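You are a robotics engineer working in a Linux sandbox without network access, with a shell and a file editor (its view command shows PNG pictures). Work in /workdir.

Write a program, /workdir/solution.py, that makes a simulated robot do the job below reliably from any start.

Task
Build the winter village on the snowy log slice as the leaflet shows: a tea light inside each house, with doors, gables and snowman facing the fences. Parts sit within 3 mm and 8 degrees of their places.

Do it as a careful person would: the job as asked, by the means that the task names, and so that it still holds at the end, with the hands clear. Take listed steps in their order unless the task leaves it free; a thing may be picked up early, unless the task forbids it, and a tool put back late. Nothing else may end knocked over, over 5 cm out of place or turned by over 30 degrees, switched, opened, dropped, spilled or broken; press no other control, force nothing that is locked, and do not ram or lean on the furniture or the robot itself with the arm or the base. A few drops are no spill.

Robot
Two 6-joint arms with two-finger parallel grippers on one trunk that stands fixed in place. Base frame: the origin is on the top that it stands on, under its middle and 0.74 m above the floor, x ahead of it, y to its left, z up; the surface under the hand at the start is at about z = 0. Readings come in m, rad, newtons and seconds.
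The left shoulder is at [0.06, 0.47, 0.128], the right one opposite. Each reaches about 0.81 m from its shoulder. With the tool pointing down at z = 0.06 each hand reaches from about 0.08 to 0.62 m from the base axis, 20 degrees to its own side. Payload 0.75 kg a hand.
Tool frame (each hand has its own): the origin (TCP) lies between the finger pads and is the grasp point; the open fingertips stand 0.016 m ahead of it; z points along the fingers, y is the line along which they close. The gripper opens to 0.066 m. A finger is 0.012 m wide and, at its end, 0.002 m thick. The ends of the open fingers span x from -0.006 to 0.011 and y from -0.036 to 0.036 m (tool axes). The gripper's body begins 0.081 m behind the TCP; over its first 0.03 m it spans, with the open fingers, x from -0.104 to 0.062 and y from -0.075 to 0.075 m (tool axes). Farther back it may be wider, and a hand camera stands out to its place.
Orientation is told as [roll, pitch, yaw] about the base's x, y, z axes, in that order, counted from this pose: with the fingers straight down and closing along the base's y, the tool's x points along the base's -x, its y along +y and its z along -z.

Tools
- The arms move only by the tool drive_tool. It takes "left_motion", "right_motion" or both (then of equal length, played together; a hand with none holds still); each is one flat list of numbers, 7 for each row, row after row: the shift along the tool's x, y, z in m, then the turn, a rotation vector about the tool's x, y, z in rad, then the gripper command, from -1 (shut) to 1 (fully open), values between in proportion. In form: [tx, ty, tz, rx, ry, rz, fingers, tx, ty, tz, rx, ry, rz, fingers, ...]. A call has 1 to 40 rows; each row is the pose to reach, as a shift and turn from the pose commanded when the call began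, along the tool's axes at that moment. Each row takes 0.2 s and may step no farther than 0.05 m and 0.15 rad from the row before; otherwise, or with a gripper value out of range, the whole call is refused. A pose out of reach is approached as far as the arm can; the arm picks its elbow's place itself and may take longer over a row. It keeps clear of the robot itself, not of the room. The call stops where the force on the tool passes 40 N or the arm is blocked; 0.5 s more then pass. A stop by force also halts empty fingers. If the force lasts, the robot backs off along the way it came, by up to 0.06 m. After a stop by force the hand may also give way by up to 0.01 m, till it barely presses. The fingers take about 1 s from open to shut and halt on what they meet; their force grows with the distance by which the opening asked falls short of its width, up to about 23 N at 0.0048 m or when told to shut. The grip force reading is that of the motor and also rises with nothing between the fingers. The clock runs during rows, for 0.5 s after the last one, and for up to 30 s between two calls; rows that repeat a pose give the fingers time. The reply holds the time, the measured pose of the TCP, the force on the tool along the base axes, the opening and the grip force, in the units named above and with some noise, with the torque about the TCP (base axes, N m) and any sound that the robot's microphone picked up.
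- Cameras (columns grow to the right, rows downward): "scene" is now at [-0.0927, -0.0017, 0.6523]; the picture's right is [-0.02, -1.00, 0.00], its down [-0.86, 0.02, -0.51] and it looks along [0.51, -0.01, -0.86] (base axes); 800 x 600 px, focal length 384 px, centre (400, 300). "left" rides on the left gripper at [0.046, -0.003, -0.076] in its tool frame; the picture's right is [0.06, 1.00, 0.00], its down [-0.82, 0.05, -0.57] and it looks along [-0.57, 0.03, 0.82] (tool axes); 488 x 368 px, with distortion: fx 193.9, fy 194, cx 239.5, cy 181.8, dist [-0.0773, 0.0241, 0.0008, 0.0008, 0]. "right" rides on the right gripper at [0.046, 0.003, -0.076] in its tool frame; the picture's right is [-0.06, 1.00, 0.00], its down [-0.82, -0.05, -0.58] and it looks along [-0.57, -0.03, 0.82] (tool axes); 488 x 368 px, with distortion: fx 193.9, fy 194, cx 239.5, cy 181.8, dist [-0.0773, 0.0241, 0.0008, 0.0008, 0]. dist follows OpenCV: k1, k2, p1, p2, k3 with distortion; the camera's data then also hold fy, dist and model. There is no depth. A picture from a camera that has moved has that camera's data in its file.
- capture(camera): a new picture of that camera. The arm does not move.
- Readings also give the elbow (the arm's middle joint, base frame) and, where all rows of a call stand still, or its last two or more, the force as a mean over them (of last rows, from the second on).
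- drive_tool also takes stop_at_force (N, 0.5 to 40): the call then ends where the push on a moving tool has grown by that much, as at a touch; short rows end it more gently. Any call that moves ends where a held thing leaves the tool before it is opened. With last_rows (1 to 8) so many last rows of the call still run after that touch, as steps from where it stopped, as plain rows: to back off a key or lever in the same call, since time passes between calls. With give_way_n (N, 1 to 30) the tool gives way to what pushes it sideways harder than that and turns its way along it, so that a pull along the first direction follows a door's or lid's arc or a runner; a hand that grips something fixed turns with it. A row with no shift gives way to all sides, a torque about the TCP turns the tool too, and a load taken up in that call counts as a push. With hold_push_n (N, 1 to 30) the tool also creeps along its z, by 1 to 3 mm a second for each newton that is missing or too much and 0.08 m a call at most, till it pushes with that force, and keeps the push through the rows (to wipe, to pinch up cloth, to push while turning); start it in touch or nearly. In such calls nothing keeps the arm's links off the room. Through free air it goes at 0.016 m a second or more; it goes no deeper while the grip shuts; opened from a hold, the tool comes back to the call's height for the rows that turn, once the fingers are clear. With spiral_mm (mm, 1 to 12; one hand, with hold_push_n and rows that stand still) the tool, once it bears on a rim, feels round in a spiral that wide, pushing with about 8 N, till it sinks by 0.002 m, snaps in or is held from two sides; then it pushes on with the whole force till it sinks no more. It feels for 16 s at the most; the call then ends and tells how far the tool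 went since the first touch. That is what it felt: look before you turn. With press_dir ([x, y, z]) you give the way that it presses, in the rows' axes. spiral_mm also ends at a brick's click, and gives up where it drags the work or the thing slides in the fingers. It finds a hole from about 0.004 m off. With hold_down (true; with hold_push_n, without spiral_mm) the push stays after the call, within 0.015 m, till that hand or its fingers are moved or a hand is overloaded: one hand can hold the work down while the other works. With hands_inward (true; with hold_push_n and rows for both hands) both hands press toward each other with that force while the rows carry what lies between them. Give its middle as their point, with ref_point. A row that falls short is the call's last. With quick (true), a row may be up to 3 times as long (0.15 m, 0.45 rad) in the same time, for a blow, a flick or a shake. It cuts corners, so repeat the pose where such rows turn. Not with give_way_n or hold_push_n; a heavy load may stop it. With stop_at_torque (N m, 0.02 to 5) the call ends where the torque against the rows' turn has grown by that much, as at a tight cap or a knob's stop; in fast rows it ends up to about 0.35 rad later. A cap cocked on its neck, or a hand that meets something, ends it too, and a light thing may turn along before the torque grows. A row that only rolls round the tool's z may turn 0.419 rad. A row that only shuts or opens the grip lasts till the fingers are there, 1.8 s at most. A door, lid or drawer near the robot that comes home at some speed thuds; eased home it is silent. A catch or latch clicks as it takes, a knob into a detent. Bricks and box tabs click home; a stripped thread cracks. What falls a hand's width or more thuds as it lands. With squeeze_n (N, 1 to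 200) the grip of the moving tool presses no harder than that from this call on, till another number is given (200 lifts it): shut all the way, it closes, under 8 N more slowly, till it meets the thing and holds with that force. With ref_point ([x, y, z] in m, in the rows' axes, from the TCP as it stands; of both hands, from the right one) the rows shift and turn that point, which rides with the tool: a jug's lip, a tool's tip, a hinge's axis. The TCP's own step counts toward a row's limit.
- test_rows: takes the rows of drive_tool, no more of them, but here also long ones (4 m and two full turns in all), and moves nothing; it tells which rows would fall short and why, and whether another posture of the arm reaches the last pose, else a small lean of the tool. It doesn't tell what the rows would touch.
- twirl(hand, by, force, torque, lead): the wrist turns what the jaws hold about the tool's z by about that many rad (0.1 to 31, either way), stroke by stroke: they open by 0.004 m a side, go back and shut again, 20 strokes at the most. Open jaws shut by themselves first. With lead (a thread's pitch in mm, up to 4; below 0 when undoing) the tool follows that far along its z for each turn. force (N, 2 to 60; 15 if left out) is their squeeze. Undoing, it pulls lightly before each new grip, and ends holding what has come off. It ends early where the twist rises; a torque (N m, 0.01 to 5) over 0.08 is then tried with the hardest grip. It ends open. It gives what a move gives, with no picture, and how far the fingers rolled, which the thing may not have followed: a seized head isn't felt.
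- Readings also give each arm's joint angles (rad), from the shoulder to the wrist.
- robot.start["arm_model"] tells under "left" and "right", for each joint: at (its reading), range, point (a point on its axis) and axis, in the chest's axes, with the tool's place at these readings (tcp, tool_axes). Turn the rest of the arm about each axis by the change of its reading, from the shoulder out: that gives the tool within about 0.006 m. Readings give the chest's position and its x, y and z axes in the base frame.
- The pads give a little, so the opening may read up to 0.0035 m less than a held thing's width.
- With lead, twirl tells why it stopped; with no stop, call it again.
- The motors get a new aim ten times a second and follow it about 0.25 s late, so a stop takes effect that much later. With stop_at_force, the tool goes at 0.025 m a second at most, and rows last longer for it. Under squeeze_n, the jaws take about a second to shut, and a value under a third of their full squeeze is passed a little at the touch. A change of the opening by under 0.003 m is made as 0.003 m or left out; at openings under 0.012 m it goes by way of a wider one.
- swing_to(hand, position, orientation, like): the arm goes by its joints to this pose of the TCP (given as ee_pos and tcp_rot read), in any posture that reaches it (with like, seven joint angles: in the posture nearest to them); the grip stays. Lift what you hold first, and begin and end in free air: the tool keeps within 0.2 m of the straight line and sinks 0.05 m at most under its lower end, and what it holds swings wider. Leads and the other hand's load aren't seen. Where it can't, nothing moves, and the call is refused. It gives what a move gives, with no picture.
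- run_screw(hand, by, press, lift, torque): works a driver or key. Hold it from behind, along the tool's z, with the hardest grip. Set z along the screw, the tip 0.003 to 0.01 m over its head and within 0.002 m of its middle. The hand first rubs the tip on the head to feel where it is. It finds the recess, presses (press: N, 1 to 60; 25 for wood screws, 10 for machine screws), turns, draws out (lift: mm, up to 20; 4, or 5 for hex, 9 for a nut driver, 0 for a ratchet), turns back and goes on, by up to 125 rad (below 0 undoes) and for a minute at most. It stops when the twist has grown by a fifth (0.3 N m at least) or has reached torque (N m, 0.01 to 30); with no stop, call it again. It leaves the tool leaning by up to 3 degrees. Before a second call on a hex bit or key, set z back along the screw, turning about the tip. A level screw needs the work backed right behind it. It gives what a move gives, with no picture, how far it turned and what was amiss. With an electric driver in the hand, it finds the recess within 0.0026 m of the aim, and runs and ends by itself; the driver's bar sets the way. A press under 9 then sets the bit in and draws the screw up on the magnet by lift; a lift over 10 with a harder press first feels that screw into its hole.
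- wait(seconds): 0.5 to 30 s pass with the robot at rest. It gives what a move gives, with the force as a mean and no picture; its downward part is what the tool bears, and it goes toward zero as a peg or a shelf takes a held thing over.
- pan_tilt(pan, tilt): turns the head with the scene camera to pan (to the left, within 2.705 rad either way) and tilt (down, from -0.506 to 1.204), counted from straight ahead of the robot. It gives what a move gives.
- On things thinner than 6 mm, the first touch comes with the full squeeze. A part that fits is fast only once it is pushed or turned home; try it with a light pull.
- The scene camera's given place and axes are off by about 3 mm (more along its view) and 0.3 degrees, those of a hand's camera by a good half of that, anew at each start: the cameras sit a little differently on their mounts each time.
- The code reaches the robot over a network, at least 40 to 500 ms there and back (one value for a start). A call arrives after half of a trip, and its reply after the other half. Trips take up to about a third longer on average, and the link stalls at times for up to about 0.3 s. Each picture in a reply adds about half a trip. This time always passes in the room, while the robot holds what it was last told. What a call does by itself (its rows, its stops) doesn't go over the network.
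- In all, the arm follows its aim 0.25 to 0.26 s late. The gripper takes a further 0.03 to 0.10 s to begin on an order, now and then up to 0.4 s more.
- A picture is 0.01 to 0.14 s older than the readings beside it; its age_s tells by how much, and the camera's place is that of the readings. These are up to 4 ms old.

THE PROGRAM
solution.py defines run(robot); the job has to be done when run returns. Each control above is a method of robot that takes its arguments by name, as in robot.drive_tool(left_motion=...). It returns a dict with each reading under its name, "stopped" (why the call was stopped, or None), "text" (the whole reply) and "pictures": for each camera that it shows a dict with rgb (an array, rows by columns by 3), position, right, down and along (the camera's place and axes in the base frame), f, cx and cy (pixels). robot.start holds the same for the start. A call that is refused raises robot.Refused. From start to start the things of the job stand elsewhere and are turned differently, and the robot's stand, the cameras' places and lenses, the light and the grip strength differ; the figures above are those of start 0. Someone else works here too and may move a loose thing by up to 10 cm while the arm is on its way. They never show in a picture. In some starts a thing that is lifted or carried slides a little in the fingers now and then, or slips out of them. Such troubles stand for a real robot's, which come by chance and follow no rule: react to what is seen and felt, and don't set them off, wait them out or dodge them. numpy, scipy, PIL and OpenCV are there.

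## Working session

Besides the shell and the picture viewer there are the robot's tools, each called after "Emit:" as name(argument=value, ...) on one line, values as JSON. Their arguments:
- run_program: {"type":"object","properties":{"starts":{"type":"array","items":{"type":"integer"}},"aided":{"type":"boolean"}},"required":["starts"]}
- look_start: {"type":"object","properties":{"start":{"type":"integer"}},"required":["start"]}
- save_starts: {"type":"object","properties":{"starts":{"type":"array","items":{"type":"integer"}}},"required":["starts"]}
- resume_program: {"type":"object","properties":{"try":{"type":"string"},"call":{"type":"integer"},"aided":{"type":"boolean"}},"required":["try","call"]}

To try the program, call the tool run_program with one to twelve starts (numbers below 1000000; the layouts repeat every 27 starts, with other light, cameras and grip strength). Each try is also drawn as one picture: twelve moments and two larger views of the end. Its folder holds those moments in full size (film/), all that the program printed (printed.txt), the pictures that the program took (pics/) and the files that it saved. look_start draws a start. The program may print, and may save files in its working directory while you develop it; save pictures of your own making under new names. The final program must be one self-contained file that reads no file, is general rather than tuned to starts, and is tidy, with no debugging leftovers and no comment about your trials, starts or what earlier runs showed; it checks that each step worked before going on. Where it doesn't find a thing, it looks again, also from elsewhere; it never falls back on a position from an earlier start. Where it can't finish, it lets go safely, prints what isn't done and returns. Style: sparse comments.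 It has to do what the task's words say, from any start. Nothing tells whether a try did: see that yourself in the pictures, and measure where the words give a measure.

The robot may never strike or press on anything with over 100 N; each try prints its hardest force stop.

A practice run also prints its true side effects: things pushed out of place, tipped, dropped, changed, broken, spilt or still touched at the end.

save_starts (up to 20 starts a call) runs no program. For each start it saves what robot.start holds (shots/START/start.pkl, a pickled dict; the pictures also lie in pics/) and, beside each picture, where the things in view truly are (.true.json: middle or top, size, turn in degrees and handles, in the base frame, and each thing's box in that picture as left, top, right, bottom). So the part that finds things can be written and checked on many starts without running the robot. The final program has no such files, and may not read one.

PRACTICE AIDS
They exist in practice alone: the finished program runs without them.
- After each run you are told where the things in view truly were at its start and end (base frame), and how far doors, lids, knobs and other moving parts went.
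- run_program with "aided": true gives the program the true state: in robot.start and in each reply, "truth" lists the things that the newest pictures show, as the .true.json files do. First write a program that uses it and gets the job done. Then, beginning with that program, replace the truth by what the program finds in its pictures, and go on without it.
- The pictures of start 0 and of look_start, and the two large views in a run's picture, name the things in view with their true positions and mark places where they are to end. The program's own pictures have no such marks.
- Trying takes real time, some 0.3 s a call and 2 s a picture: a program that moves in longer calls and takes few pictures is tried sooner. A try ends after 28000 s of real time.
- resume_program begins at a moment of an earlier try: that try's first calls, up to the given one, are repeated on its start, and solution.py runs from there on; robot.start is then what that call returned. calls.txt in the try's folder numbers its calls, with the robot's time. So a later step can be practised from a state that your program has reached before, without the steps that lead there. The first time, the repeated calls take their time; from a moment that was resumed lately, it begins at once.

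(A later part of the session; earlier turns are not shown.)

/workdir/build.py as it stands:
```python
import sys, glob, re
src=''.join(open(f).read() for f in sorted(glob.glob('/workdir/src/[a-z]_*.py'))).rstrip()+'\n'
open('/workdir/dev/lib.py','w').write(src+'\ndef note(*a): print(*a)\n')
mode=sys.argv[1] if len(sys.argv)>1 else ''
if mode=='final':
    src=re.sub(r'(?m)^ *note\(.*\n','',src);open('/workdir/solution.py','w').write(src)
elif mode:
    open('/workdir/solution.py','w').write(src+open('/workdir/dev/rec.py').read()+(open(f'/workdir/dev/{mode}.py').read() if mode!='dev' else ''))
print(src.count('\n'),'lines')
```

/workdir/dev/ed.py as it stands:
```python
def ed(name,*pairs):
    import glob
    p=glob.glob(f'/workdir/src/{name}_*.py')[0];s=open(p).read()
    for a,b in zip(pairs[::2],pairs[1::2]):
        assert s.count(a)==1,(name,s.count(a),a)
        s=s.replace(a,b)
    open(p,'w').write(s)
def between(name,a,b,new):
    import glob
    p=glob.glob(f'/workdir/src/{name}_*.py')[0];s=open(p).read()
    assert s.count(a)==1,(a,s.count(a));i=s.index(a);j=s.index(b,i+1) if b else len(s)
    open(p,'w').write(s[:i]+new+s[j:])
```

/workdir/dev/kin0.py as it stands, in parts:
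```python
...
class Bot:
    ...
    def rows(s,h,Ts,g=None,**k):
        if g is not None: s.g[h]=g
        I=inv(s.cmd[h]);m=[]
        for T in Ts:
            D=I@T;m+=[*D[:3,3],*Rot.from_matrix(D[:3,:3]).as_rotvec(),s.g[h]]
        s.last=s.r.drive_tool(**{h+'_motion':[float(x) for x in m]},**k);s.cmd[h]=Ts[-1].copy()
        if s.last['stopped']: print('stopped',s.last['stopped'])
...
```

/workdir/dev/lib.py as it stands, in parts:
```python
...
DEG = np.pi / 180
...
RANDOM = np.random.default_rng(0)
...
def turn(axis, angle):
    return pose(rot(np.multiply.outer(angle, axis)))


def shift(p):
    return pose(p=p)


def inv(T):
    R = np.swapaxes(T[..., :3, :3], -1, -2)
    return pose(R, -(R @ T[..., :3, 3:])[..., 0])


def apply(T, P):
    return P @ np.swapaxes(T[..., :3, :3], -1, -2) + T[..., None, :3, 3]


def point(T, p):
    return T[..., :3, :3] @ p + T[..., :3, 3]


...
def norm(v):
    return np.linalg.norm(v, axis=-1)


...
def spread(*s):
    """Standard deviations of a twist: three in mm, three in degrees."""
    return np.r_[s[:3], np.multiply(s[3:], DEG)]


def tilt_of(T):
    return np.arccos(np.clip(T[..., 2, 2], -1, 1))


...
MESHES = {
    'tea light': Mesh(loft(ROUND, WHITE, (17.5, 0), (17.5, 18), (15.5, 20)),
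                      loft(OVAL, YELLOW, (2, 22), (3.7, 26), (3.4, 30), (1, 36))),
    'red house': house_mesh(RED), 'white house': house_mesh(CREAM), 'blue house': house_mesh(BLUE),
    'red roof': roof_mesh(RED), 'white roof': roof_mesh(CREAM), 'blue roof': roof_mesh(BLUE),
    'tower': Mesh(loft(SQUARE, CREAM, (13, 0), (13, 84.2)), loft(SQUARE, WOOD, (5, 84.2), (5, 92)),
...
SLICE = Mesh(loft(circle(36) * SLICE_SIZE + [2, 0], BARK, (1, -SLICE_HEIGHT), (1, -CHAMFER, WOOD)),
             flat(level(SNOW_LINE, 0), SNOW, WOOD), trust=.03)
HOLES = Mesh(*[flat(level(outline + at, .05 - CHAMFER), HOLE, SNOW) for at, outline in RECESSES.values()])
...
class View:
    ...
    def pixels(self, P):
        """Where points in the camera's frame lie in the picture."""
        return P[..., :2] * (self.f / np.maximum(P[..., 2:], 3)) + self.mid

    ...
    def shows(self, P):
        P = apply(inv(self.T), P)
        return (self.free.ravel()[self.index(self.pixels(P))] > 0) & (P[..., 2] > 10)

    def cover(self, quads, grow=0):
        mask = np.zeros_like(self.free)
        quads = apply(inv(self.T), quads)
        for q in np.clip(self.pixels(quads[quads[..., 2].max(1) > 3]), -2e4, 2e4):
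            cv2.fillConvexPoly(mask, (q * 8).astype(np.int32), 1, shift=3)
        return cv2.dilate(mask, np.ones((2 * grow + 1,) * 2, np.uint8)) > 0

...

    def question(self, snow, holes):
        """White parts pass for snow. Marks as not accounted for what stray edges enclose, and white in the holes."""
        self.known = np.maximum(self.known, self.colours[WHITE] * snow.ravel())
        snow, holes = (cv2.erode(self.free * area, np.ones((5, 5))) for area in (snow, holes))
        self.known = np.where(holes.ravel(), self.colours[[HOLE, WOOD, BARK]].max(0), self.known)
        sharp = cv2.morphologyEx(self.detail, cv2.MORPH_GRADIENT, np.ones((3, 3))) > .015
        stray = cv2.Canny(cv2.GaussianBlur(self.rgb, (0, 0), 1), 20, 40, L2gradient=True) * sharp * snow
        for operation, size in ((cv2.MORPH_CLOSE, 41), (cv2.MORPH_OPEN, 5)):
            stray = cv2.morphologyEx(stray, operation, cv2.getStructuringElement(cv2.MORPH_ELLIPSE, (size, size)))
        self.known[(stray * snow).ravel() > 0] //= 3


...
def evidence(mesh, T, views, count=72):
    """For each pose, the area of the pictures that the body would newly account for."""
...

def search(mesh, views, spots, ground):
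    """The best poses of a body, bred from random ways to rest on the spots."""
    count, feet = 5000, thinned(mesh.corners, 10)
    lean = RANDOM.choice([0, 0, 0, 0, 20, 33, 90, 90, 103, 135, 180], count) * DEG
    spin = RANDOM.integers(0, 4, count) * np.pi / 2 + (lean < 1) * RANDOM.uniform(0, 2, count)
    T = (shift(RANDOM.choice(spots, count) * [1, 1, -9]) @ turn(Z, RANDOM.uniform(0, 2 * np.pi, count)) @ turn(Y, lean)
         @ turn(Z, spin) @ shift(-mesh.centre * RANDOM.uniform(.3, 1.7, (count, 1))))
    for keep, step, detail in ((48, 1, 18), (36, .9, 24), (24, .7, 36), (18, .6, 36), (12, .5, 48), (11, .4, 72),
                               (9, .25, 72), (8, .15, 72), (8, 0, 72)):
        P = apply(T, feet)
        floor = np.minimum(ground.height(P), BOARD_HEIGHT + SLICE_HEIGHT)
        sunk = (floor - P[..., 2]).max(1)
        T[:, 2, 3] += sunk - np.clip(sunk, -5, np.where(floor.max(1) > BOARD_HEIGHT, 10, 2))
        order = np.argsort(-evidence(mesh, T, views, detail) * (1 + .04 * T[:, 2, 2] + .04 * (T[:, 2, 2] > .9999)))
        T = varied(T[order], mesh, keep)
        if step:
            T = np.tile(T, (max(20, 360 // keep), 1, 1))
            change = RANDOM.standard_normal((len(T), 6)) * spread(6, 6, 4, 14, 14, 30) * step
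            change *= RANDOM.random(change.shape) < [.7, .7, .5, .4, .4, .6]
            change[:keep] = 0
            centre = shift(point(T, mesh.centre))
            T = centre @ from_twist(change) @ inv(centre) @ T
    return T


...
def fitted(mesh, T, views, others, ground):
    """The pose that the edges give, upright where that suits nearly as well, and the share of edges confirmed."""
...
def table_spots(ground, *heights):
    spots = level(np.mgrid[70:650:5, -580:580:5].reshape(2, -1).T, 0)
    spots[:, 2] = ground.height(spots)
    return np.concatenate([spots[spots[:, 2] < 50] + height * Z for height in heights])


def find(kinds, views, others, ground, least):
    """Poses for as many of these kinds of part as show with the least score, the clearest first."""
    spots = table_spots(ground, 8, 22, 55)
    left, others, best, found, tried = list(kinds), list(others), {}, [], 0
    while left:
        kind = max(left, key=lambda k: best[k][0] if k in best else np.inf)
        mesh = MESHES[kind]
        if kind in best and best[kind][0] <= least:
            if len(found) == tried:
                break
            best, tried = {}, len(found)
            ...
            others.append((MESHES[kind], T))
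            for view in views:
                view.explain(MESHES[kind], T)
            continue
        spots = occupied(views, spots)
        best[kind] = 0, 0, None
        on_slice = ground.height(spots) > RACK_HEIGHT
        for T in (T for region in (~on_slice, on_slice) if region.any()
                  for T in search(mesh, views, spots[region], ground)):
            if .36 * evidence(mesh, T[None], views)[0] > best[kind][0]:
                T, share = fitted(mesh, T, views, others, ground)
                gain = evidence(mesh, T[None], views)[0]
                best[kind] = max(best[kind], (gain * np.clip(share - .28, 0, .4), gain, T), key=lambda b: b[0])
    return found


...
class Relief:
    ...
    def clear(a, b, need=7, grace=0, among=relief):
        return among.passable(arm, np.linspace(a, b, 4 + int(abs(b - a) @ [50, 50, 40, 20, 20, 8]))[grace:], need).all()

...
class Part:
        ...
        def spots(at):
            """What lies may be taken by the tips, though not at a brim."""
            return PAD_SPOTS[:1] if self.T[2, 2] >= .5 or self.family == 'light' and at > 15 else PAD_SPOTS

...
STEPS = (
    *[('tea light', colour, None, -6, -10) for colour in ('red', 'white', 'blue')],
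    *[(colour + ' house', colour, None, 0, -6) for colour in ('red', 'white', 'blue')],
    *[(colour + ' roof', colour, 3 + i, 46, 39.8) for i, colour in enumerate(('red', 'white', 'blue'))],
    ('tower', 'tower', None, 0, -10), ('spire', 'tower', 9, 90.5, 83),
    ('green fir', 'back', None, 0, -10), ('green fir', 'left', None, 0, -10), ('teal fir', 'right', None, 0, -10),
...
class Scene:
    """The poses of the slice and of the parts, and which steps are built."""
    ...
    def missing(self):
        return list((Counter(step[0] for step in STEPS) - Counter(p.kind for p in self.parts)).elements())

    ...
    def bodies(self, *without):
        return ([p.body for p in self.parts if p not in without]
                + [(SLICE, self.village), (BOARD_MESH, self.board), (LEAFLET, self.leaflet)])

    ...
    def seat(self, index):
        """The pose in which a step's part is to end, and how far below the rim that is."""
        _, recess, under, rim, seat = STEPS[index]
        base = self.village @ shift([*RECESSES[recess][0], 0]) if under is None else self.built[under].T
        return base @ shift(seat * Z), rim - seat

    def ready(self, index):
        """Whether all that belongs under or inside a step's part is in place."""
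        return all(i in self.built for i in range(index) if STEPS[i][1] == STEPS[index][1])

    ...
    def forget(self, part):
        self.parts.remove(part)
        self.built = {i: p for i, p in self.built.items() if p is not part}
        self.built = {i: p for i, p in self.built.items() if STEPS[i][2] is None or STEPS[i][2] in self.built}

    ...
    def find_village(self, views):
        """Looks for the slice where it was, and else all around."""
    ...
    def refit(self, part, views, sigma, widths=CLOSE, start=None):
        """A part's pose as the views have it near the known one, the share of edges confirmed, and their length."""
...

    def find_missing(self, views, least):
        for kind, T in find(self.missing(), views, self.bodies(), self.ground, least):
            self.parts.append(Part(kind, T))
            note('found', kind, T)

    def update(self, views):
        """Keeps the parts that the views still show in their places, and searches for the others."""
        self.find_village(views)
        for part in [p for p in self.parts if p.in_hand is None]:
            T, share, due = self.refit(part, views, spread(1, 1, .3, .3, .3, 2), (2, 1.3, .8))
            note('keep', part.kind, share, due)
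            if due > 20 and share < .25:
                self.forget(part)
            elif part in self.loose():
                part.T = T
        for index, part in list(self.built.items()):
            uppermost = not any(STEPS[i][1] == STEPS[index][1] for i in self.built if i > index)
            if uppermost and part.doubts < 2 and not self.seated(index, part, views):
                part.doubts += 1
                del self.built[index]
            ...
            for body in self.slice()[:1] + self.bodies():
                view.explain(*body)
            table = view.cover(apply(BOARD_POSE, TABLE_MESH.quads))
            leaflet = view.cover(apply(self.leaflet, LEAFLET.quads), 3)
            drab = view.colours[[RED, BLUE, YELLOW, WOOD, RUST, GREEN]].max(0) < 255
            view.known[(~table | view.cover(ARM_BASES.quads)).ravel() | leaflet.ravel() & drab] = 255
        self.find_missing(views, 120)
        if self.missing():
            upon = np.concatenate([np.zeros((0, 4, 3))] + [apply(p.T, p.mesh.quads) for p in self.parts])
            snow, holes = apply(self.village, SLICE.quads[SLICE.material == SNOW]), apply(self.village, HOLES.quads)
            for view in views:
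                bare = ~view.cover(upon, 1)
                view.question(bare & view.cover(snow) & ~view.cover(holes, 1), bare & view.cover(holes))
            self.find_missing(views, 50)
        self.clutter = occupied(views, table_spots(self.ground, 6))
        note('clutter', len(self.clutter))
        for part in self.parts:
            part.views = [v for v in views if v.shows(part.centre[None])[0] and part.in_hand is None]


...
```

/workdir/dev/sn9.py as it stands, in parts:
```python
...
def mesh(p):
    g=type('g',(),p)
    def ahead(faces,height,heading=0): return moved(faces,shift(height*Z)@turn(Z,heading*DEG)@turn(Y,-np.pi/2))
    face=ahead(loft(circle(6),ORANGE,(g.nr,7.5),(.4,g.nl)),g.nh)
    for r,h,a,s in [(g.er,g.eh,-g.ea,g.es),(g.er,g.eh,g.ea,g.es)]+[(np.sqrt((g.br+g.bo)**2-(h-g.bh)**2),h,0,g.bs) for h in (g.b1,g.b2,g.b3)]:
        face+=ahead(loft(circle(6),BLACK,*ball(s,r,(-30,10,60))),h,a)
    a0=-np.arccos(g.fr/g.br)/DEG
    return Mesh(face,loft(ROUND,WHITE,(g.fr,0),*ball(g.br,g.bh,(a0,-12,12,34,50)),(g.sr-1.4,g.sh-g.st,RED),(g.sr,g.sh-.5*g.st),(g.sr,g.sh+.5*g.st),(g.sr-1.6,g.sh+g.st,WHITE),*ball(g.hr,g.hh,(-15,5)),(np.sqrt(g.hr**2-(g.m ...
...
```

```bash
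cd /workdir; cat > /tmp/sh.py <<'E'
import lib,pickle,sys,copy,time
from lib import *
np.set_printoptions(precision=2,suppress=True,linewidth=200)
lib.note=lambda *a:None
for f in sys.argv[1:]:
    sc,views=pickle.load(open(f,'rb'));sc.update(views);print(f,len(sc.built),sc.missing())
    fm=Scene.find_missing;base=Scene.missing
    Scene.find_missing=lambda *a:None;Scene.missing=lambda s:['x']
    for i in range(18):
        parts,built=list(sc.parts),dict(sc.built)
        if i in built:
            if any(STEPS[j][1]==STEPS[i][1] for j in built if j>i): continue
            sc.forget(built[i])
        elif not sc.ready(i): continue
        sc.update(views);m=MESHES[STEPS[i][0]];seat=sc.seat(i)[0]
        t=time.time();T,share=fitted(m,seat,views,sc.bodies(),sc.ground);t=time.time()-t
        p=Part(STEPS[i][0],seat);T2,s2,due=sc.refit(p,views,spread(1,1,3,2.5,2.5,3))
        print('  ',i in built,STEPS[i][0],'fitted %.2f off %.1f gain %.0f | refit %.2f due %.0f gain %.0f  t %.2f'%(share,norm((T-seat)[:3,3]),evidence(m,T[None],views)[0],s2,due,evidence(m,T2[None],views)[0],t),flush=True)
        sc.parts,sc.built=parts,built
    Scene.find_missing=fm;Scene.missing=base
E
(dev/py /tmp/sh.py /tmp/st_033_start308_717.pkl /tmp/st_033_start309_671.pkl /tmp/st_033_start311_644.pkl > /tmp/o1.txt 2>&1 &  dev/py /tmp/sh.py /tmp/st_033_start312_106.pkl /tmp/st_033_start308_286.pkl /tmp/st_033_start309_271.pkl /tmp/st_033_start308_630.pkl > /tmp/o2.txt 2>&1; wait); cat /tmp/o1.txt; grep -v True /tmp/o2.txt; grep -A30 Setback runs/033_start30{8,9}/log.txt | grep "score\|found"
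```

```text
/tmp/st_033_start308_717.pkl 18 []
Traceback (most recent call last):
  File "/tmp/sh.py", line 15, in <module>
    sc.update(views);m=MESHES[STEPS[i][0]];seat=sc.seat(i)[0]
                                                ~~~~~~~^^^
  File "/workdir/dev/lib.py", line 1450, in seat
    base = self.village @ shift([*RECESSES[recess][0], 0]) if under is None else self.built[under].T
                                                                                 ~~~~~~~~~~^^^^^^^
KeyError: 3
/tmp/st_033_start312_106.pkl 1 []
   False tea light fitted 0.24 off 1.3 gain -1028 | refit 0.60 due 197 gain -1050  t 0.10
   False tea light fitted -0.16 off 3.4 gain -5059 | refit 0.11 due 195 gain -5125  t 0.08
   False red house fitted 0.14 off 5.9 gain -16698 | refit 0.05 due 1177 gain -15226  t 0.20
   False tower fitted 0.11 off 2.0 gain -7405 | refit 0.11 due 716 gain -7515  t 0.09
   False green fir fitted 0.03 off 2.7 gain -5326 | refit 0.02 due 152 gain -5385  t 0.10
   False green fir fitted 0.04 off 3.8 gain -5560 | refit 0.03 due 140 gain -5381  t 0.08
   False teal fir fitted 0.00 off 3.5 gain -3049 | refit 0.05 due 108 gain -3067  t 0.09
   False lamp fitted -0.01 off 2.7 gain -1784 | refit 0.07 due 337 gain -1846  t 0.10
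   False snowman fitted -0.05 off 7.2 gain -1393 | refit 0.05 due 674 gain -1408  t 0.14
   False fence fitted -0.22 off 13.7 gain -1455 | refit 0.11 due 455 gain -1283  t 0.09
   False fence fitted -0.11 off 9.2 gain -1701 | refit 0.09 due 502 gain -1473  t 0.08
/tmp/st_033_start308_286.pkl 6 []
   False red roof fitted 0.28 off 8.5 gain -1057 | refit 0.64 due 913 gain -978  t 0.10
   False white roof fitted 0.27 off 6.9 gain -3563 | refit 0.28 due 697 gain -3537  t 0.09
   False blue roof fitted 0.23 off 3.3 gain -8432 | refit 0.22 due 867 gain -8402  t 0.10
   False tower fitted 0.16 off 1.3 gain -5921 | refit 0.15 due 654 gain -6053  t 0.08
   False green fir fitted 0.18 off 10.0 gain -4277 | refit 0.03 due 123 gain -4365  t 0.18
   False green fir fitted 0.09 off 2.7 gain -4993 | refit 0.05 due 133 gain -4747  t 0.07
   False teal fir fitted 0.05 off 0.4 gain -3557 | refit 0.04 due 108 gain -3530  t 0.10
   False lamp fitted 0.00 off 2.3 gain -1785 | refit 0.06 due 323 gain -1758  t 0.09
   False snowman fitted -0.03 off 6.9 gain -969 | refit 0.06 due 604 gain -1064  t 0.13
   False fence fitted -0.30 off 16.4 gain -1183 | refit 0.12 due 425 gain -1187  t 0.09
   False fence fitted -0.19 off 11.8 gain -1310 | refit 0.10 due 467 gain -1322  t 0.08
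/tmp/st_033_start309_271.pkl 6 []
   False red roof fitted 0.21 off 3.6 gain -9022 | refit 0.20 due 896 gain -8977  t 0.12
   False white roof fitted 0.26 off 5.6 gain -3445 | refit 0.29 due 835 gain -3536  t 0.09
   False blue roof fitted 0.21 off 3.8 gain -8436 | refit 0.21 due 831 gain -8499  t 0.10
   False tower fitted 0.11 off 3.0 gain -5894 | refit 0.14 due 694 gain -5947  t 0.10
   False green fir fitted 0.04 off 3.7 gain -4874 | refit 0.03 due 139 gain -4974  t 0.08
   False green fir fitted 0.07 off 2.9 gain -5449 | refit 0.03 due 138 gain -5094  t 0.09
   False teal fir fitted 0.04 off 1.0 gain -3515 | refit 0.04 due 108 gain -3431  t 0.11
   False lamp fitted -0.02 off 2.7 gain -1816 | refit 0.08 due 327 gain -1821  t 0.09
   False snowman fitted -0.04 off 7.3 gain -1367 | refit 0.06 due 637 gain -1416  t 0.12
   False fence fitted -0.23 off 14.4 gain -1066 | refit 0.09 due 448 gain -1332  t 0.08
   False fence fitted -0.08 off 8.1 gain -1828 | refit 0.08 due 474 gain -1443  t 0.09
/tmp/st_033_start308_630.pkl 16 []
Traceback (most recent call last):
  File "/tmp/sh.py", line 15, in <module>
    sc.update(views);m=MESHES[STEPS[i][0]];seat=sc.seat(i)[0]
                                                ~~~~~~~^^^
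  File "/workdir/dev/lib.py", line 1450, in seat
    base = self.village @ shift([*RECESSES[recess][0], 0]) if under is None else self.built[under].T
                                                                                 ~~~~~~~~~~^^^^^^^
KeyError: 3
runs/033_start308/log.txt-[631] score fence 508.28
runs/033_start309/log.txt-[272] score red roof 1768.95
runs/033_start309/log.txt-[272] found red roof <459.3 -487.3 28.8 yaw -131.0 tilt 140.0>
```

```bash
cd /workdir; sed -i 's/^    for i in range(18):/    for p in sc.parts: p.doubts=9\n    for i in range(18):/' /tmp/sh.py; (dev/py /tmp/sh.py /tmp/st_033_start308_717.pkl /tmp/st_033_start309_671.pkl  > /tmp/o1.txt 2>&1 &  dev/py /tmp/sh.py /tmp/st_033_start311_644.pkl /tmp/st_033_start313_648.pkl > /tmp/o2.txt 2>&1; wait); cat /tmp/o1.txt /tmp/o2.txt
```

```text
/tmp/st_033_start308_717.pkl 18 []
   True red roof fitted 0.64 off 1.0 gain 3903 | refit 0.64 due 897 gain 3900  t 0.13
   True white roof fitted 0.65 off 1.8 gain 2687 | refit 0.63 due 726 gain 2773  t 0.09
   True blue roof fitted 0.66 off 1.5 gain 6144 | refit 0.66 due 853 gain 6176  t 0.11
   True spire fitted 0.62 off 0.8 gain 2587 | refit 0.63 due 460 gain 2735  t 0.08
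   True green fir fitted 0.48 off 1.8 gain 4797 | refit 0.47 due 108 gain 4872  t 0.15
   True green fir fitted 0.63 off 1.6 gain 8139 | refit 0.63 due 131 gain 8115  t 0.17
   True teal fir fitted 0.66 off 0.8 gain 4621 | refit 0.66 due 101 gain 4605  t 0.09
   True lamp fitted 0.56 off 0.7 gain 1398 | refit 0.56 due 318 gain 1405  t 0.12
   True snowman fitted 0.50 off 0.4 gain 1425 | refit 0.50 due 662 gain 1427  t 0.15
   True fence fitted 0.38 off 1.5 gain -332 | refit 0.39 due 770 gain -450  t 0.18
   True fence fitted 0.44 off 1.6 gain -358 | refit 0.44 due 713 gain -262  t 0.10
/tmp/st_033_start309_671.pkl 18 []
   True red roof fitted 0.66 off 1.6 gain 4101 | refit 0.67 due 873 gain 4065  t 0.12
   True white roof fitted 0.64 off 1.6 gain 2568 | refit 0.64 due 733 gain 2564  t 0.08
   True blue roof fitted 0.63 off 1.9 gain 6456 | refit 0.64 due 857 gain 6386  t 0.10
   True spire fitted 0.62 off 1.0 gain 2571 | refit 0.62 due 472 gain 2499  t 0.06
   True green fir fitted 0.52 off 1.3 gain 4816 | refit 0.51 due 108 gain 4796  t 0.15
   True green fir fitted 0.63 off 1.8 gain 8690 | refit 0.63 due 141 gain 8665  t 0.17
   True teal fir fitted 0.63 off 1.0 gain 4446 | refit 0.62 due 98 gain 4502  t 0.09
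   True lamp fitted 0.57 off 0.8 gain 1405 | refit 0.57 due 315 gain 1408  t 0.10
   True snowman fitted 0.53 off 0.6 gain 1759 | refit 0.52 due 661 gain 1656  t 0.13
   True fence fitted 0.41 off 1.4 gain -744 | refit 0.40 due 764 gain -729  t 0.10
   True fence fitted 0.37 off 1.5 gain -378 | refit 0.39 due 717 gain -423  t 0.09
/tmp/st_033_start311_644.pkl 18 []
   True red roof fitted 0.65 off 1.8 gain 4287 | refit 0.66 due 924 gain 4264  t 0.12
   True white roof fitted 0.61 off 1.7 gain 2581 | refit 0.61 due 760 gain 2514  t 0.09
   True blue roof fitted 0.62 off 2.0 gain 5885 | refit 0.63 due 883 gain 5899  t 0.11
   True spire fitted 0.61 off 0.8 gain 2482 | refit 0.62 due 439 gain 2443  t 0.07
   True green fir fitted 0.48 off 1.9 gain 4912 | refit 0.49 due 111 gain 4927  t 0.14
   True green fir fitted 0.65 off 1.3 gain 8402 | refit 0.64 due 141 gain 8455  t 0.17
   True teal fir fitted 0.66 off 2.3 gain 4686 | refit 0.64 due 102 gain 4704  t 0.10
   True lamp fitted 0.61 off 0.9 gain 1543 | refit 0.61 due 326 gain 1563  t 0.12
   True snowman fitted 0.51 off 0.2 gain 1847 | refit 0.51 due 678 gain 1849  t 0.15
   True fence fitted 0.37 off 1.1 gain -564 | refit 0.37 due 779 gain -527  t 0.10
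   True fence fitted 0.36 off 1.4 gain -253 | refit 0.35 due 799 gain -250  t 0.11
/tmp/st_033_start313_648.pkl 18 []
   True red roof fitted 0.62 off 1.3 gain 4072 | refit 0.62 due 849 gain 4124  t 0.11
   True white roof fitted 0.60 off 1.7 gain 1968 | refit 0.59 due 719 gain 1984  t 0.07
   True blue roof fitted 0.60 off 2.1 gain 6303 | refit 0.61 due 900 gain 6371  t 0.10
   True spire fitted 0.60 off 0.5 gain 2142 | refit 0.59 due 421 gain 2074  t 0.06
   True green fir fitted 0.47 off 1.1 gain 4510 | refit 0.49 due 108 gain 4517  t 0.12
   True green fir fitted 0.62 off 1.3 gain 7653 | refit 0.61 due 137 gain 7703  t 0.14
   True teal fir fitted 0.65 off 1.5 gain 4608 | refit 0.64 due 99 gain 4467  t 0.08
   True lamp fitted 0.54 off 0.7 gain 1246 | refit 0.54 due 322 gain 1271  t 0.10
   True snowman fitted 0.45 off 0.6 gain 1430 | refit 0.45 due 669 gain 1443  t 0.12
   True fence fitted 0.35 off 0.4 gain -761 | refit 0.34 due 781 gain -765  t 0.09
   True fence fitted 0.34 off 2.4 gain -779 | refit 0.33 due 690 gain -776  t 0.16
```

```bash
cd /workdir; sed -n 1,20p src/b_models.py; sed -n '/^def fence_mesh/,/^$/p;/^def snowman_mesh/,/^$/p' src/b_models.py; sed -n 196,220p src/b_models.py; cat > /tmp/kn2.py <<'E'
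import lib,pickle,sys,copy,time
from lib import *
np.set_printoptions(precision=1,suppress=True,linewidth=200)
def note(*a):
    if a[0] in('found','score','clutter'): print(a[0],a[1],*[(x[:3,3],round(tilt_of(x)/DEG)) if getattr(x,'shape',0)==(4,4) else x for x in a[2:]],flush=True)
lib.note=note
sc,views=pickle.load(open(sys.argv[1],'rb'))
for i in (15,16): sc.forget(sc.built[i])
t=time.time();sc.update(views);print(sc.missing(),time.time()-t)
c=np.array([290,20,45.]);rows=[[],[]];N=260
for v in views:
    if v.shows(c[None])[0]:
        P=point(inv(v.T),c);u=v.pixels(P);s=N/(v.f/P[2]*220)
        A=np.array([[s,0,N/2-s*u[0]],[0,s,N/2-s*u[1]]])
        im=cv2.warpAffine(v.rgb[...,::-1].copy(),A,(N,N),flags=cv2.INTER_CUBIC)
        kn=cv2.warpAffine(np.repeat(v.known.reshape(v.free.shape)[...,None],3,2),A,(N,N))
        rows[0].append(im);rows[1].append(kn)
ims=[np.vstack(p) for p in zip(*rows)][:12]
while len(ims)%6: ims.append(0*ims[0])
cv2.imwrite(sys.argv[2],np.vstack([np.hstack(ims[i:i+6]) for i in range(0,len(ims),6)]))
E
dev/py /tmp/kn2.py /tmp/st_033_start313_648.pkl /tmp/a.png
```

```text
# ---------------------------------------------------------------- shapes

(BOARD, TABLE, WHITE, CREAM, SNOW, RED, BLUE, YELLOW, BLACK, BARK, RUST, WOOD, HOLE, FIR, TEAL, GREEN, ORANGE, DARK,
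 OTHER) = range(19)

# In log units: brightness, red over blue and green over both; their spreads; the slopes between them.
PALETTE = np.float32([
    [4.8, -.112, -.004, .28, .034, .014, -.06, -.012, 0], [4.7, .162, -.011, .42, .048, .015, -.05, -.02, 0],
    [5.45, .012, .003, .38, .044, .014, -.046, -.013, .07], [5.1, .092, .02, .42, .04, .014, -.054, -.007, .1],
    [5.8, .005, -.004, .26, .04, .015, -.05, -.018, 0], [4.35, .78, -.345, .42, .19, .046, -.155, .013, -.37],
    [4.5, -.55, -.012, .42, .19, .028, .06, .007, -.04], [5.1, .52, .125, .4, .15, .036, -.11, .014, .25],
    [4, 0, -.01, .32, .08, .02, 0, 0, 0], [4.2, .235, -.034, .32, .085, .018, .1, 0, -.03],
    [4.6, .49, -.036, .3, .075, .016, -.09, 0, .066], [5.05, .41, .023, .42, .13, .021, -.077, 0, .077],
    [5.25, .31, .03, .38, .08, .015, .066, .01, .138], [4.2, -.039, .144, .42, .05, .056, 0, -.022, -.14],
    [4.3, -.33, .225, .5, .13, .03, -.1, -.025, -.457], [4.7, -.39, .3, .35, .1, .025, -.2, -.033, -.44],
    [5, .7, 0, .38, .2, .04, 0, 0, 0], [4, .22, .04, .3, .13, .08, 0, .04, -.2], [4.6, 0, 0, 1, .4, .2, 0, 0, 0]])
BOARD_RGB, BRISTLES = np.array([100, 107, 115]), (FIR, TEAL)
TELLING = np.float32([{YELLOW: 2.5, BLACK: .5}.get(material, 1) for material in range(len(PALETTE))])
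SCATTER = np.arange(1, 301)[:, None] * [.7548777, .5698403] % 1
DIRECTIONS = (turn(Z, np.arange(140) * 2.399963) @ turn(Y, np.arccos(np.linspace(.993, -.993, 140))))[:, :3, 2]
def snowman_mesh():
    nose = moved(loft(circle(6), ORANGE, (1.3, 8.5), (.4, 13.8)), shift(39.8 * Z) @ turn(Y, -np.pi / 2))
    return Mesh(nose, loft(ROUND, WHITE, (9.85, 0), *ball(13, 21.8, (-41, -12, 12, 34, 50)), (8.2, 32.6, RED),
                           (9.6, 33.1), (9.6, 34.1), (8, 34.6, WHITE), *ball(9.8, 42.3, (-15, 5)), (9.3, 45.3, BLACK),
                           (9.6, 45.4), (9.6, 47.2), (6.3, 47.3), (6.3, 56)))

def fence_mesh():
    picket = loft(SQUARE, RUST, ((2, 3), 10.5), ((2, 3), 31), ((2, .1), 34))[:-2]
    picket = [(q, WOOD if np.cross(q[2] - q[0], q[3] - q[1])[2] > 1 else m, b) for q, m, b in picket]
    return Mesh(block(RUST, (-2, 2), (-28, 28), (0, 10.5)), *[moved(picket, shift(y * Y)) for y in range(-25, 26, 10)],
                *[block(RUST, (-.9, .9), (y - 3, y + 3), z)
                  for z in ((14.5, 17.5), (24.8, 27.5)) for y in range(-20, 21, 10)])

    picket = loft(SQUARE, RUST, ((2, 3), 10.5), ((2, 3), 31), ((2, .1), 34))[:-2]
    picket = [(q, WOOD if np.cross(q[2] - q[0], q[3] - q[1])[2] > 1 else m, b) for q, m, b in picket]
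    return Mesh(block(RUST, (-2, 2), (-28, 28), (0, 10.5)), *[moved(picket, shift(y * Y)) for y in range(-25, 26, 10)],
                *[block(RUST, (-.9, .9), (y - 3, y + 3), z)
                  for z in ((14.5, 17.5), (24.8, 27.5)) for y in range(-20, 21, 10)])


MESHES = {
    'tea light': Mesh(loft(ROUND, WHITE, (17.5, 0), (17.5, 18), (15.5, 20)),
                      loft(OVAL, YELLOW, (2, 22), (3.7, 26), (3.4, 30), (1, 36))),
    'red house': house_mesh(RED), 'white house': house_mesh(CREAM), 'blue house': house_mesh(BLUE),
    'red roof': roof_mesh(RED), 'white roof': roof_mesh(CREAM), 'blue roof': roof_mesh(BLUE),
    'tower': Mesh(loft(SQUARE, CREAM, (13, 0), (13, 84.2)), loft(SQUARE, WOOD, (5, 84.2), (5, 92)),
                  around(mark(OVAL, 7.1, (0, 72.7), 13, BLUE, CREAM)
                         + mark(OBLONG, 4, (0, 48.4), 13, YELLOW, CREAM), range(4))),
    'spire': Mesh(loft(SQUARE, DARK, (14.5, 0), (14.5, 12, GREEN), (8, 22), (.8, 52.5)),
                  loft(OVAL, YELLOW, *ball(2.4, 55, (-70, -25, 25, 70)))),
    'green fir': fir_mesh(FIR, (12.6, 21), (18.5, 26.5), (11.5, 54.5), (2.3, 82.5)),
    'teal fir': fir_mesh(TEAL, (12.2, 21), (14, 27), (8.7, 43.5), (2, 60)),
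    'lamp': Mesh(loft(OVAL, BLACK, (7, 0), (7, 12), (2, 20), (2, 50), (5.5, 52, YELLOW), (7.8, 66.4, BLACK),
                      (8.7, 66.5), (.5, 74))),
    'snowman': snowman_mesh(), 'fence': fence_mesh(),
}

# The slice's frame is at the middle of its top; x points away from the fences.
clutter 294
['snowman', 'fence'] 9.543569564819336
```

View /tmp/a.png

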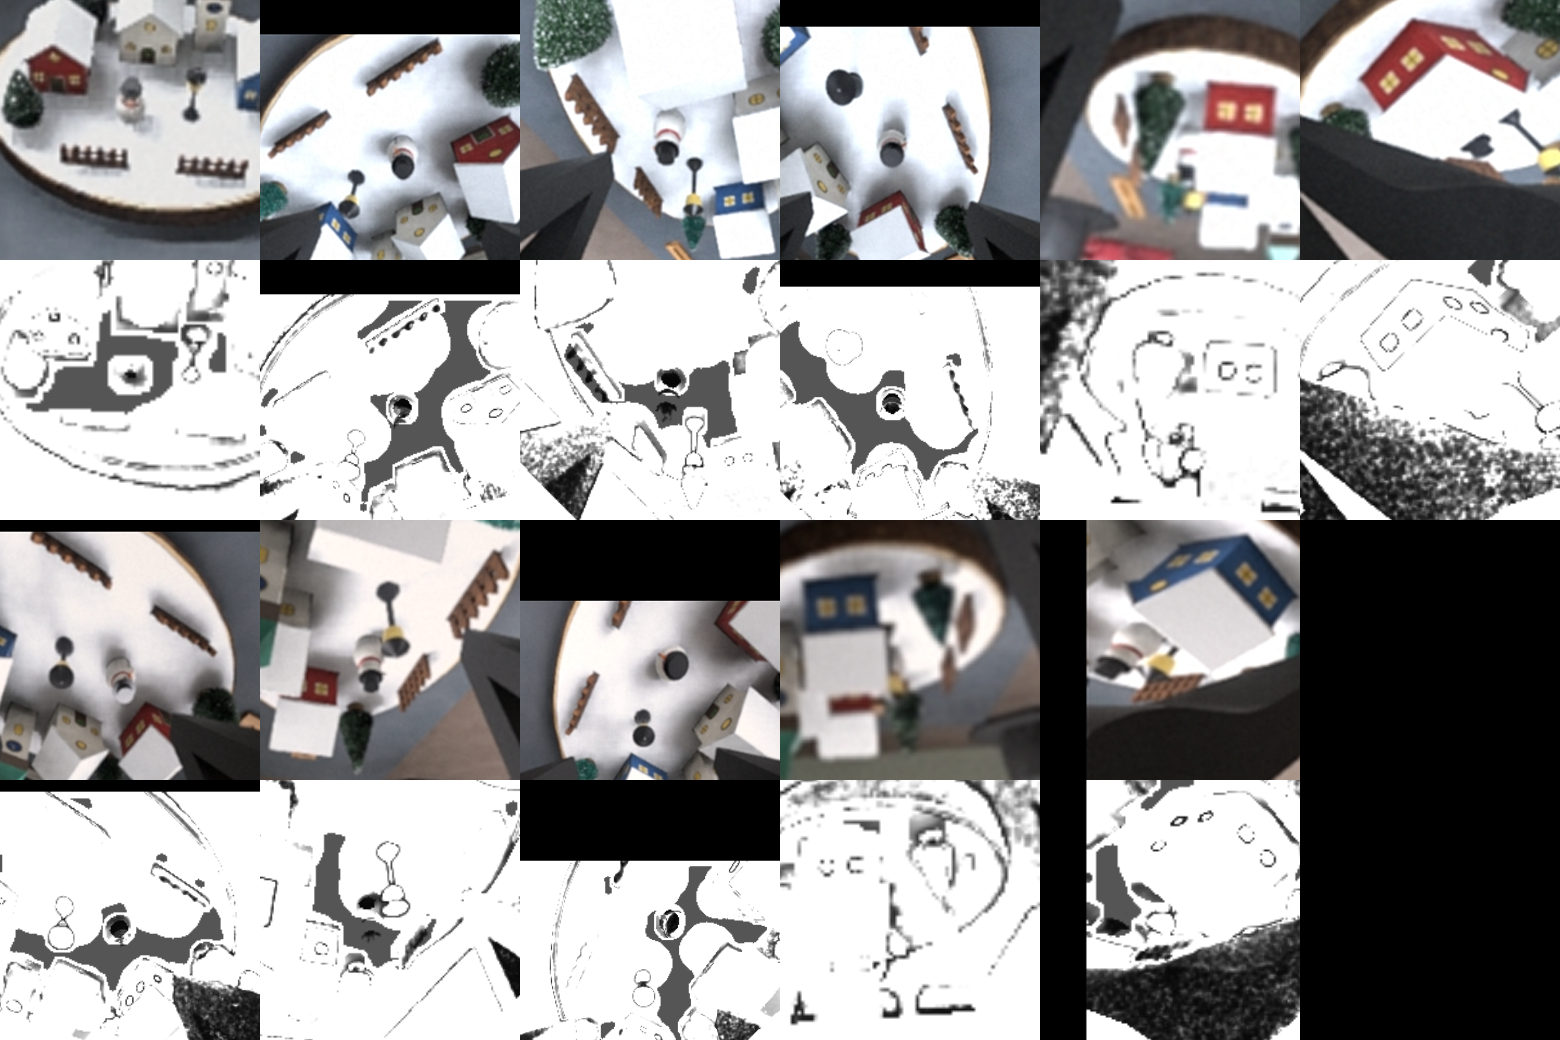

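```bash
cd /workdir; cp -r src src_033; cat > /tmp/e.py <<'E'
from ed import *
ed('c','''    def question(self, snow, holes):
        """White parts pass for snow. Marks as not accounted for what stray edges enclose, and white in the holes."""
        self.known = np.maximum(self.known, self.colours[WHITE] * snow.ravel())
        snow, holes = (cv2.erode(self.free * area, np.ones((5, 5))) for area in (snow, holes))
        self.known = np.where(holes.ravel(), self.colours[[HOLE, WOOD, BARK]].max(0), self.known)
''','''    def expect(self, area, materials):
        """Well inside this area, only these materials are accounted for."""
        inside = cv2.erode(self.free * area, np.ones((5, 5))).ravel()
        self.known = np.maximum(self.known * (1 - inside), self.colours[materials].max(0) * area.ravel())

    def question(self, snow):
        """White on white shows only by its edges: what stray edges enclose there is not accounted for."""
        snow = cv2.erode(self.free * snow, np.ones((5, 5)))
''',
'''def search(mesh, views, spots, ground):
    """The best poses of a body, bred from random ways to rest on the spots."""''','''def search(mesh, views, spots, ground, aloft):
    """The best poses of a body, bred from random ways to rest on the spots, or to be perched there."""''',
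'''    T = (shift(RANDOM.choice(spots, count) * [1, 1, -9]) @ turn(Z, RANDOM.uniform(0, 2 * np.pi, count)) @ turn(Y, lean)
         @ turn(Z, spin) @ shift(-mesh.centre * RANDOM.uniform(.3, 1.7, (count, 1))))''',
'''    T = shift(RANDOM.choice(spots, count) * [1, 1, 1 if aloft else -9]) @ turn(Z, RANDOM.uniform(0, 2 * np.pi, count))
    T = T @ turn(Y, lean) @ turn(Z, spin) @ shift(-mesh.centre * RANDOM.uniform(.3, 1.7, (count, 1)))''',
'np.clip(sunk, -5, np.where','np.clip(sunk, -99 if aloft else -5, np.where',
'def find(kinds, views, others, ground, least):','def find(kinds, views, others, ground, least, aloft):',
'spots = table_spots(ground, 8, 22, 55)','spots = table_spots(ground, 48, 60, 100) if aloft else table_spots(ground, 8, 22, 55)',
'search(mesh, views, spots[region], ground))','search(mesh, views, spots[region], ground, aloft))')
ed('g','''    def find_missing(self, views, least):
        for kind, T in find(self.missing(), views, self.bodies(), self.ground, least):
            self.parts.append(Part(kind, T))
            note('found', kind, T)
''','''    def find_missing(self, views, least, aloft=False):
        for kind, T in find(self.missing(), views, self.bodies(), self.ground, least, aloft):
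            self.parts.append(Part(kind, T))
            note('found', kind, T)

    def find_in_seats(self, views):
        """A lost part may have dropped into its own place."""
        for index, (kind, *_) in enumerate(STEPS):
            if kind in self.missing() and index not in self.built and self.ready(index):
                part = Part(kind, self.seat(index)[0])
                part.T, share, due = self.refit(part, views, spread(2, 2, 3, 3, 3, 4))
                known = any(p.kind == kind and norm(p.centre - part.centre) < 20 for p in self.parts)
                note('in seat', kind, share, due, known)
                if share > (.27 if part.faint else .45) and due > 40 and not known:
                    self.parts.append(part)

    def find_on_slice(self, views):
        """Looks for a lost part on the snow and in the holes, on top of others, and at last by its edges alone."""
        upon = np.concatenate([np.zeros((0, 4, 3))] + [apply(p.T, p.mesh.quads) for p in self.parts])
        top, openings = apply(self.village, SLICE.quads[SLICE.material == SNOW]), apply(self.village, HOLES.quads)
        snow = {}
        for view in views:
            bare = ~view.cover(upon, 1)
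            snow[view] = bare & view.cover(top) & ~view.cover(openings, 1)
            view.expect(snow[view], [WHITE, SNOW])
            view.expect(bare & view.cover(openings), [HOLE, WOOD, BARK])
        self.find_missing(views, 50)
        self.find_missing(views, 200, aloft=True)
        for view in views:
            view.question(snow[view])
        self.find_missing(views, 50)
''',
'''        self.find_village(views)
        for part in [p for p in self.parts if p.in_hand is None]:''','''        self.find_village(views)
        if self.parts:
            self.find_in_seats(views)
        housed = [part for index, part in self.built.items() if part.family == 'light' and index + 3 in self.built]
        for part in [p for p in self.parts if p.in_hand is None and p not in housed]:''',
'''            upon = np.concatenate([np.zeros((0, 4, 3))] + [apply(p.T, p.mesh.quads) for p in self.parts])
            snow, holes = apply(self.village, SLICE.quads[SLICE.material == SNOW]), apply(self.village, HOLES.quads)
            for view in views:
                bare = ~view.cover(upon, 1)
                view.question(bare & view.cover(snow) & ~view.cover(holes, 1), bare & view.cover(holes))
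            self.find_missing(views, 50)
''','''            self.find_on_slice(views)
''')
E
dev/py /tmp/e.py; python build.py x3; cat > /tmp/fg.py <<'E'
import lib,pickle,sys,copy,time,os
from lib import *
np.set_printoptions(precision=1,suppress=True,linewidth=200)
sco=[];stage=[0]
def note(*a):
    if a[0]=='score': sco.append((stage[0],round(a[2])))
lib.note=note
fm=Scene.find_missing
def f2(*a,**k): stage[0]+=1;fm(*a,**k)
Scene.find_missing=f2
if os.environ.get('NOSEAT'): Scene.find_in_seats=lambda *a:None
for f in sys.argv[1:]:
    sc,views=pickle.load(open(f,'rb'));sco.clear();stage[0]=0;n=len(sc.parts);sc.update(views);print(f,len(sc.built),sc.missing(),sco if n else '',[(q.kind,q.centre,round(tilt_of(q.T)/DEG)) for q in sc.parts[n:]] if n else '')
    keep=[(p,p.T) for p in sc.parts]
    if len(sc.built)>16:
        for i in range(6,18):
            if i in (9,11,12,13): continue
            parts,built=list(sc.parts),dict(sc.built);p=built[i];sc.forget(p);sco.clear();stage[0]=0;t=time.time()
            sc.update(views);new=[q for q in sc.parts if q not in parts]
            print('  ',p.kind,sco,[(q.kind,float(round(norm(q.centre-p.centre),1)),round(tilt_of(q.T)/DEG)) for q in new],len(sc.built),sc.missing(),round(time.time()-t),flush=True)
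            sc.parts,sc.built=parts,built
            for q,T in keep: q.T=T;q.doubts=0
    elif os.environ.get('EXTRA'):
        base=Scene.missing
        for k in ('tea light','green fir','teal fir','lamp','snowman','fence','spire','white roof','tower'):
            parts=list(sc.parts);sco.clear();stage[0]=0;t=time.time()
            Scene.missing=lambda s:[k]*(len(s.parts)<=len(parts))
            sc.update(views);new=[q for q in sc.parts if q not in parts]
            print('   extra',k,sco,[(q.kind,q.centre,round(tilt_of(q.T)/DEG)) for q in new],round(time.time()-t),flush=True)
            sc.parts=parts
        Scene.missing=base
E
(NOSEAT=1 dev/py /tmp/fg.py /tmp/st_033_start308_717.pkl /tmp/st_033_start309_671.pkl /tmp/st_033_start312_{106,187,243}.pkl > /tmp/o1.txt 2>&1 &  NOSEAT=1 dev/py /tmp/fg.py /tmp/st_033_start311_644.pkl /tmp/st_033_start313_648.pkl /tmp/st_033_start308_630.pkl > /tmp/o2.txt 2>&1; wait); cat /tmp/o1.txt /tmp/o2.txt
```

```text
2093 lines
/tmp/st_033_start308_717.pkl 18 [] [] []
   red roof [(3, 1061)] [('red roof', 0.2, 1)] 16 [] 9
   white roof [(3, 777)] [('white roof', 0.4, 1)] 16 [] 10
   blue roof [(3, 2021)] [('blue roof', 0.7, 1)] 16 [] 9
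   spire [(3, 838)] [('spire', 0.1, 0)] 17 [] 7
   lamp [(1, 262)] [('lamp', 0.6, 0)] 17 [] 5
   snowman [(2, 278)] [('snowman', 0.9, 0)] 17 [] 7
   fence [] [] 17 ['fence'] 6
   fence [] [] 17 ['fence'] 7
/tmp/st_033_start309_671.pkl 18 [] [] []
   red roof [(3, 1362)] [('red roof', 0.3, 1)] 16 [] 9
   white roof [(2, 130)] [('white roof', 11.2, 13)] 17 [] 9
   blue roof [(3, 1881)] [('blue roof', 0.4, 1)] 16 [] 9
   spire [(3, 865)] [('spire', 0.4, 0)] 17 [] 8
   lamp [(1, 242)] [('lamp', 0.5, 0)] 17 [] 5
   snowman [(2, 318)] [('snowman', 0.4, 0)] 17 [] 7
   fence [] [] 17 ['fence'] 7
   fence [] [] 17 ['fence'] 7
/tmp/st_033_start312_106.pkl 1 [] [(2, 1930)] [('tea light', array([388. ,  11.9,  48.8]), 2)]
/tmp/st_033_start312_187.pkl 1 [] [(2, 1148), (2, 339)] [('tea light', array([388.6,  12.2,  49.8]), 3), ('tea light', array([394.5, -50.4,  51.1]), 111)]
/tmp/st_033_start312_243.pkl 1 [] [(2, 704), (2, 252)] [('tea light', array([388.7,  12.1,  49.3]), 2), ('tea light', array([394.6, -50.2,  50.8]), 112)]
/tmp/st_033_start311_644.pkl 18 [] [] []
   red roof [(3, 1365)] [('red roof', 0.2, 1)] 16 [] 24
   white roof [(3, 691)] [('white roof', 0.6, 1)] 16 [] 9
   blue roof [(3, 1630)] [('blue roof', 0.5, 1)] 16 [] 23
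   spire [(3, 815)] [('spire', 0.4, 1)] 17 [] 7
   lamp [(1, 377)] [('lamp', 0.5, 1)] 17 [] 5
   snowman [(2, 325)] [('snowman', 0.9, 0)] 17 [] 8
   fence [] [] 17 ['fence'] 7
   fence [] [] 17 ['fence'] 7
/tmp/st_033_start313_648.pkl 18 [] [] []
   red roof [(3, 1107)] [('red roof', 0.3, 1)] 16 [] 23
   white roof [] [] 16 ['white roof'] 12
   blue roof [(3, 1676)] [('blue roof', 0.4, 1)] 16 [] 25
   spire [(3, 660)] [('spire', 0.1, 0)] 17 [] 8
   lamp [(1, 242)] [('lamp', 0.4, 1)] 17 [] 6
   snowman [(2, 192)] [('snowman', 0.9, 1)] 17 [] 9
   fence [] [] 17 ['fence'] 7
   fence [] [] 17 ['fence'] 7
/tmp/st_033_start308_630.pkl 16 [] [(1, 543)] [('fence', array([ 211., -260.,   29.]), 0)]
```

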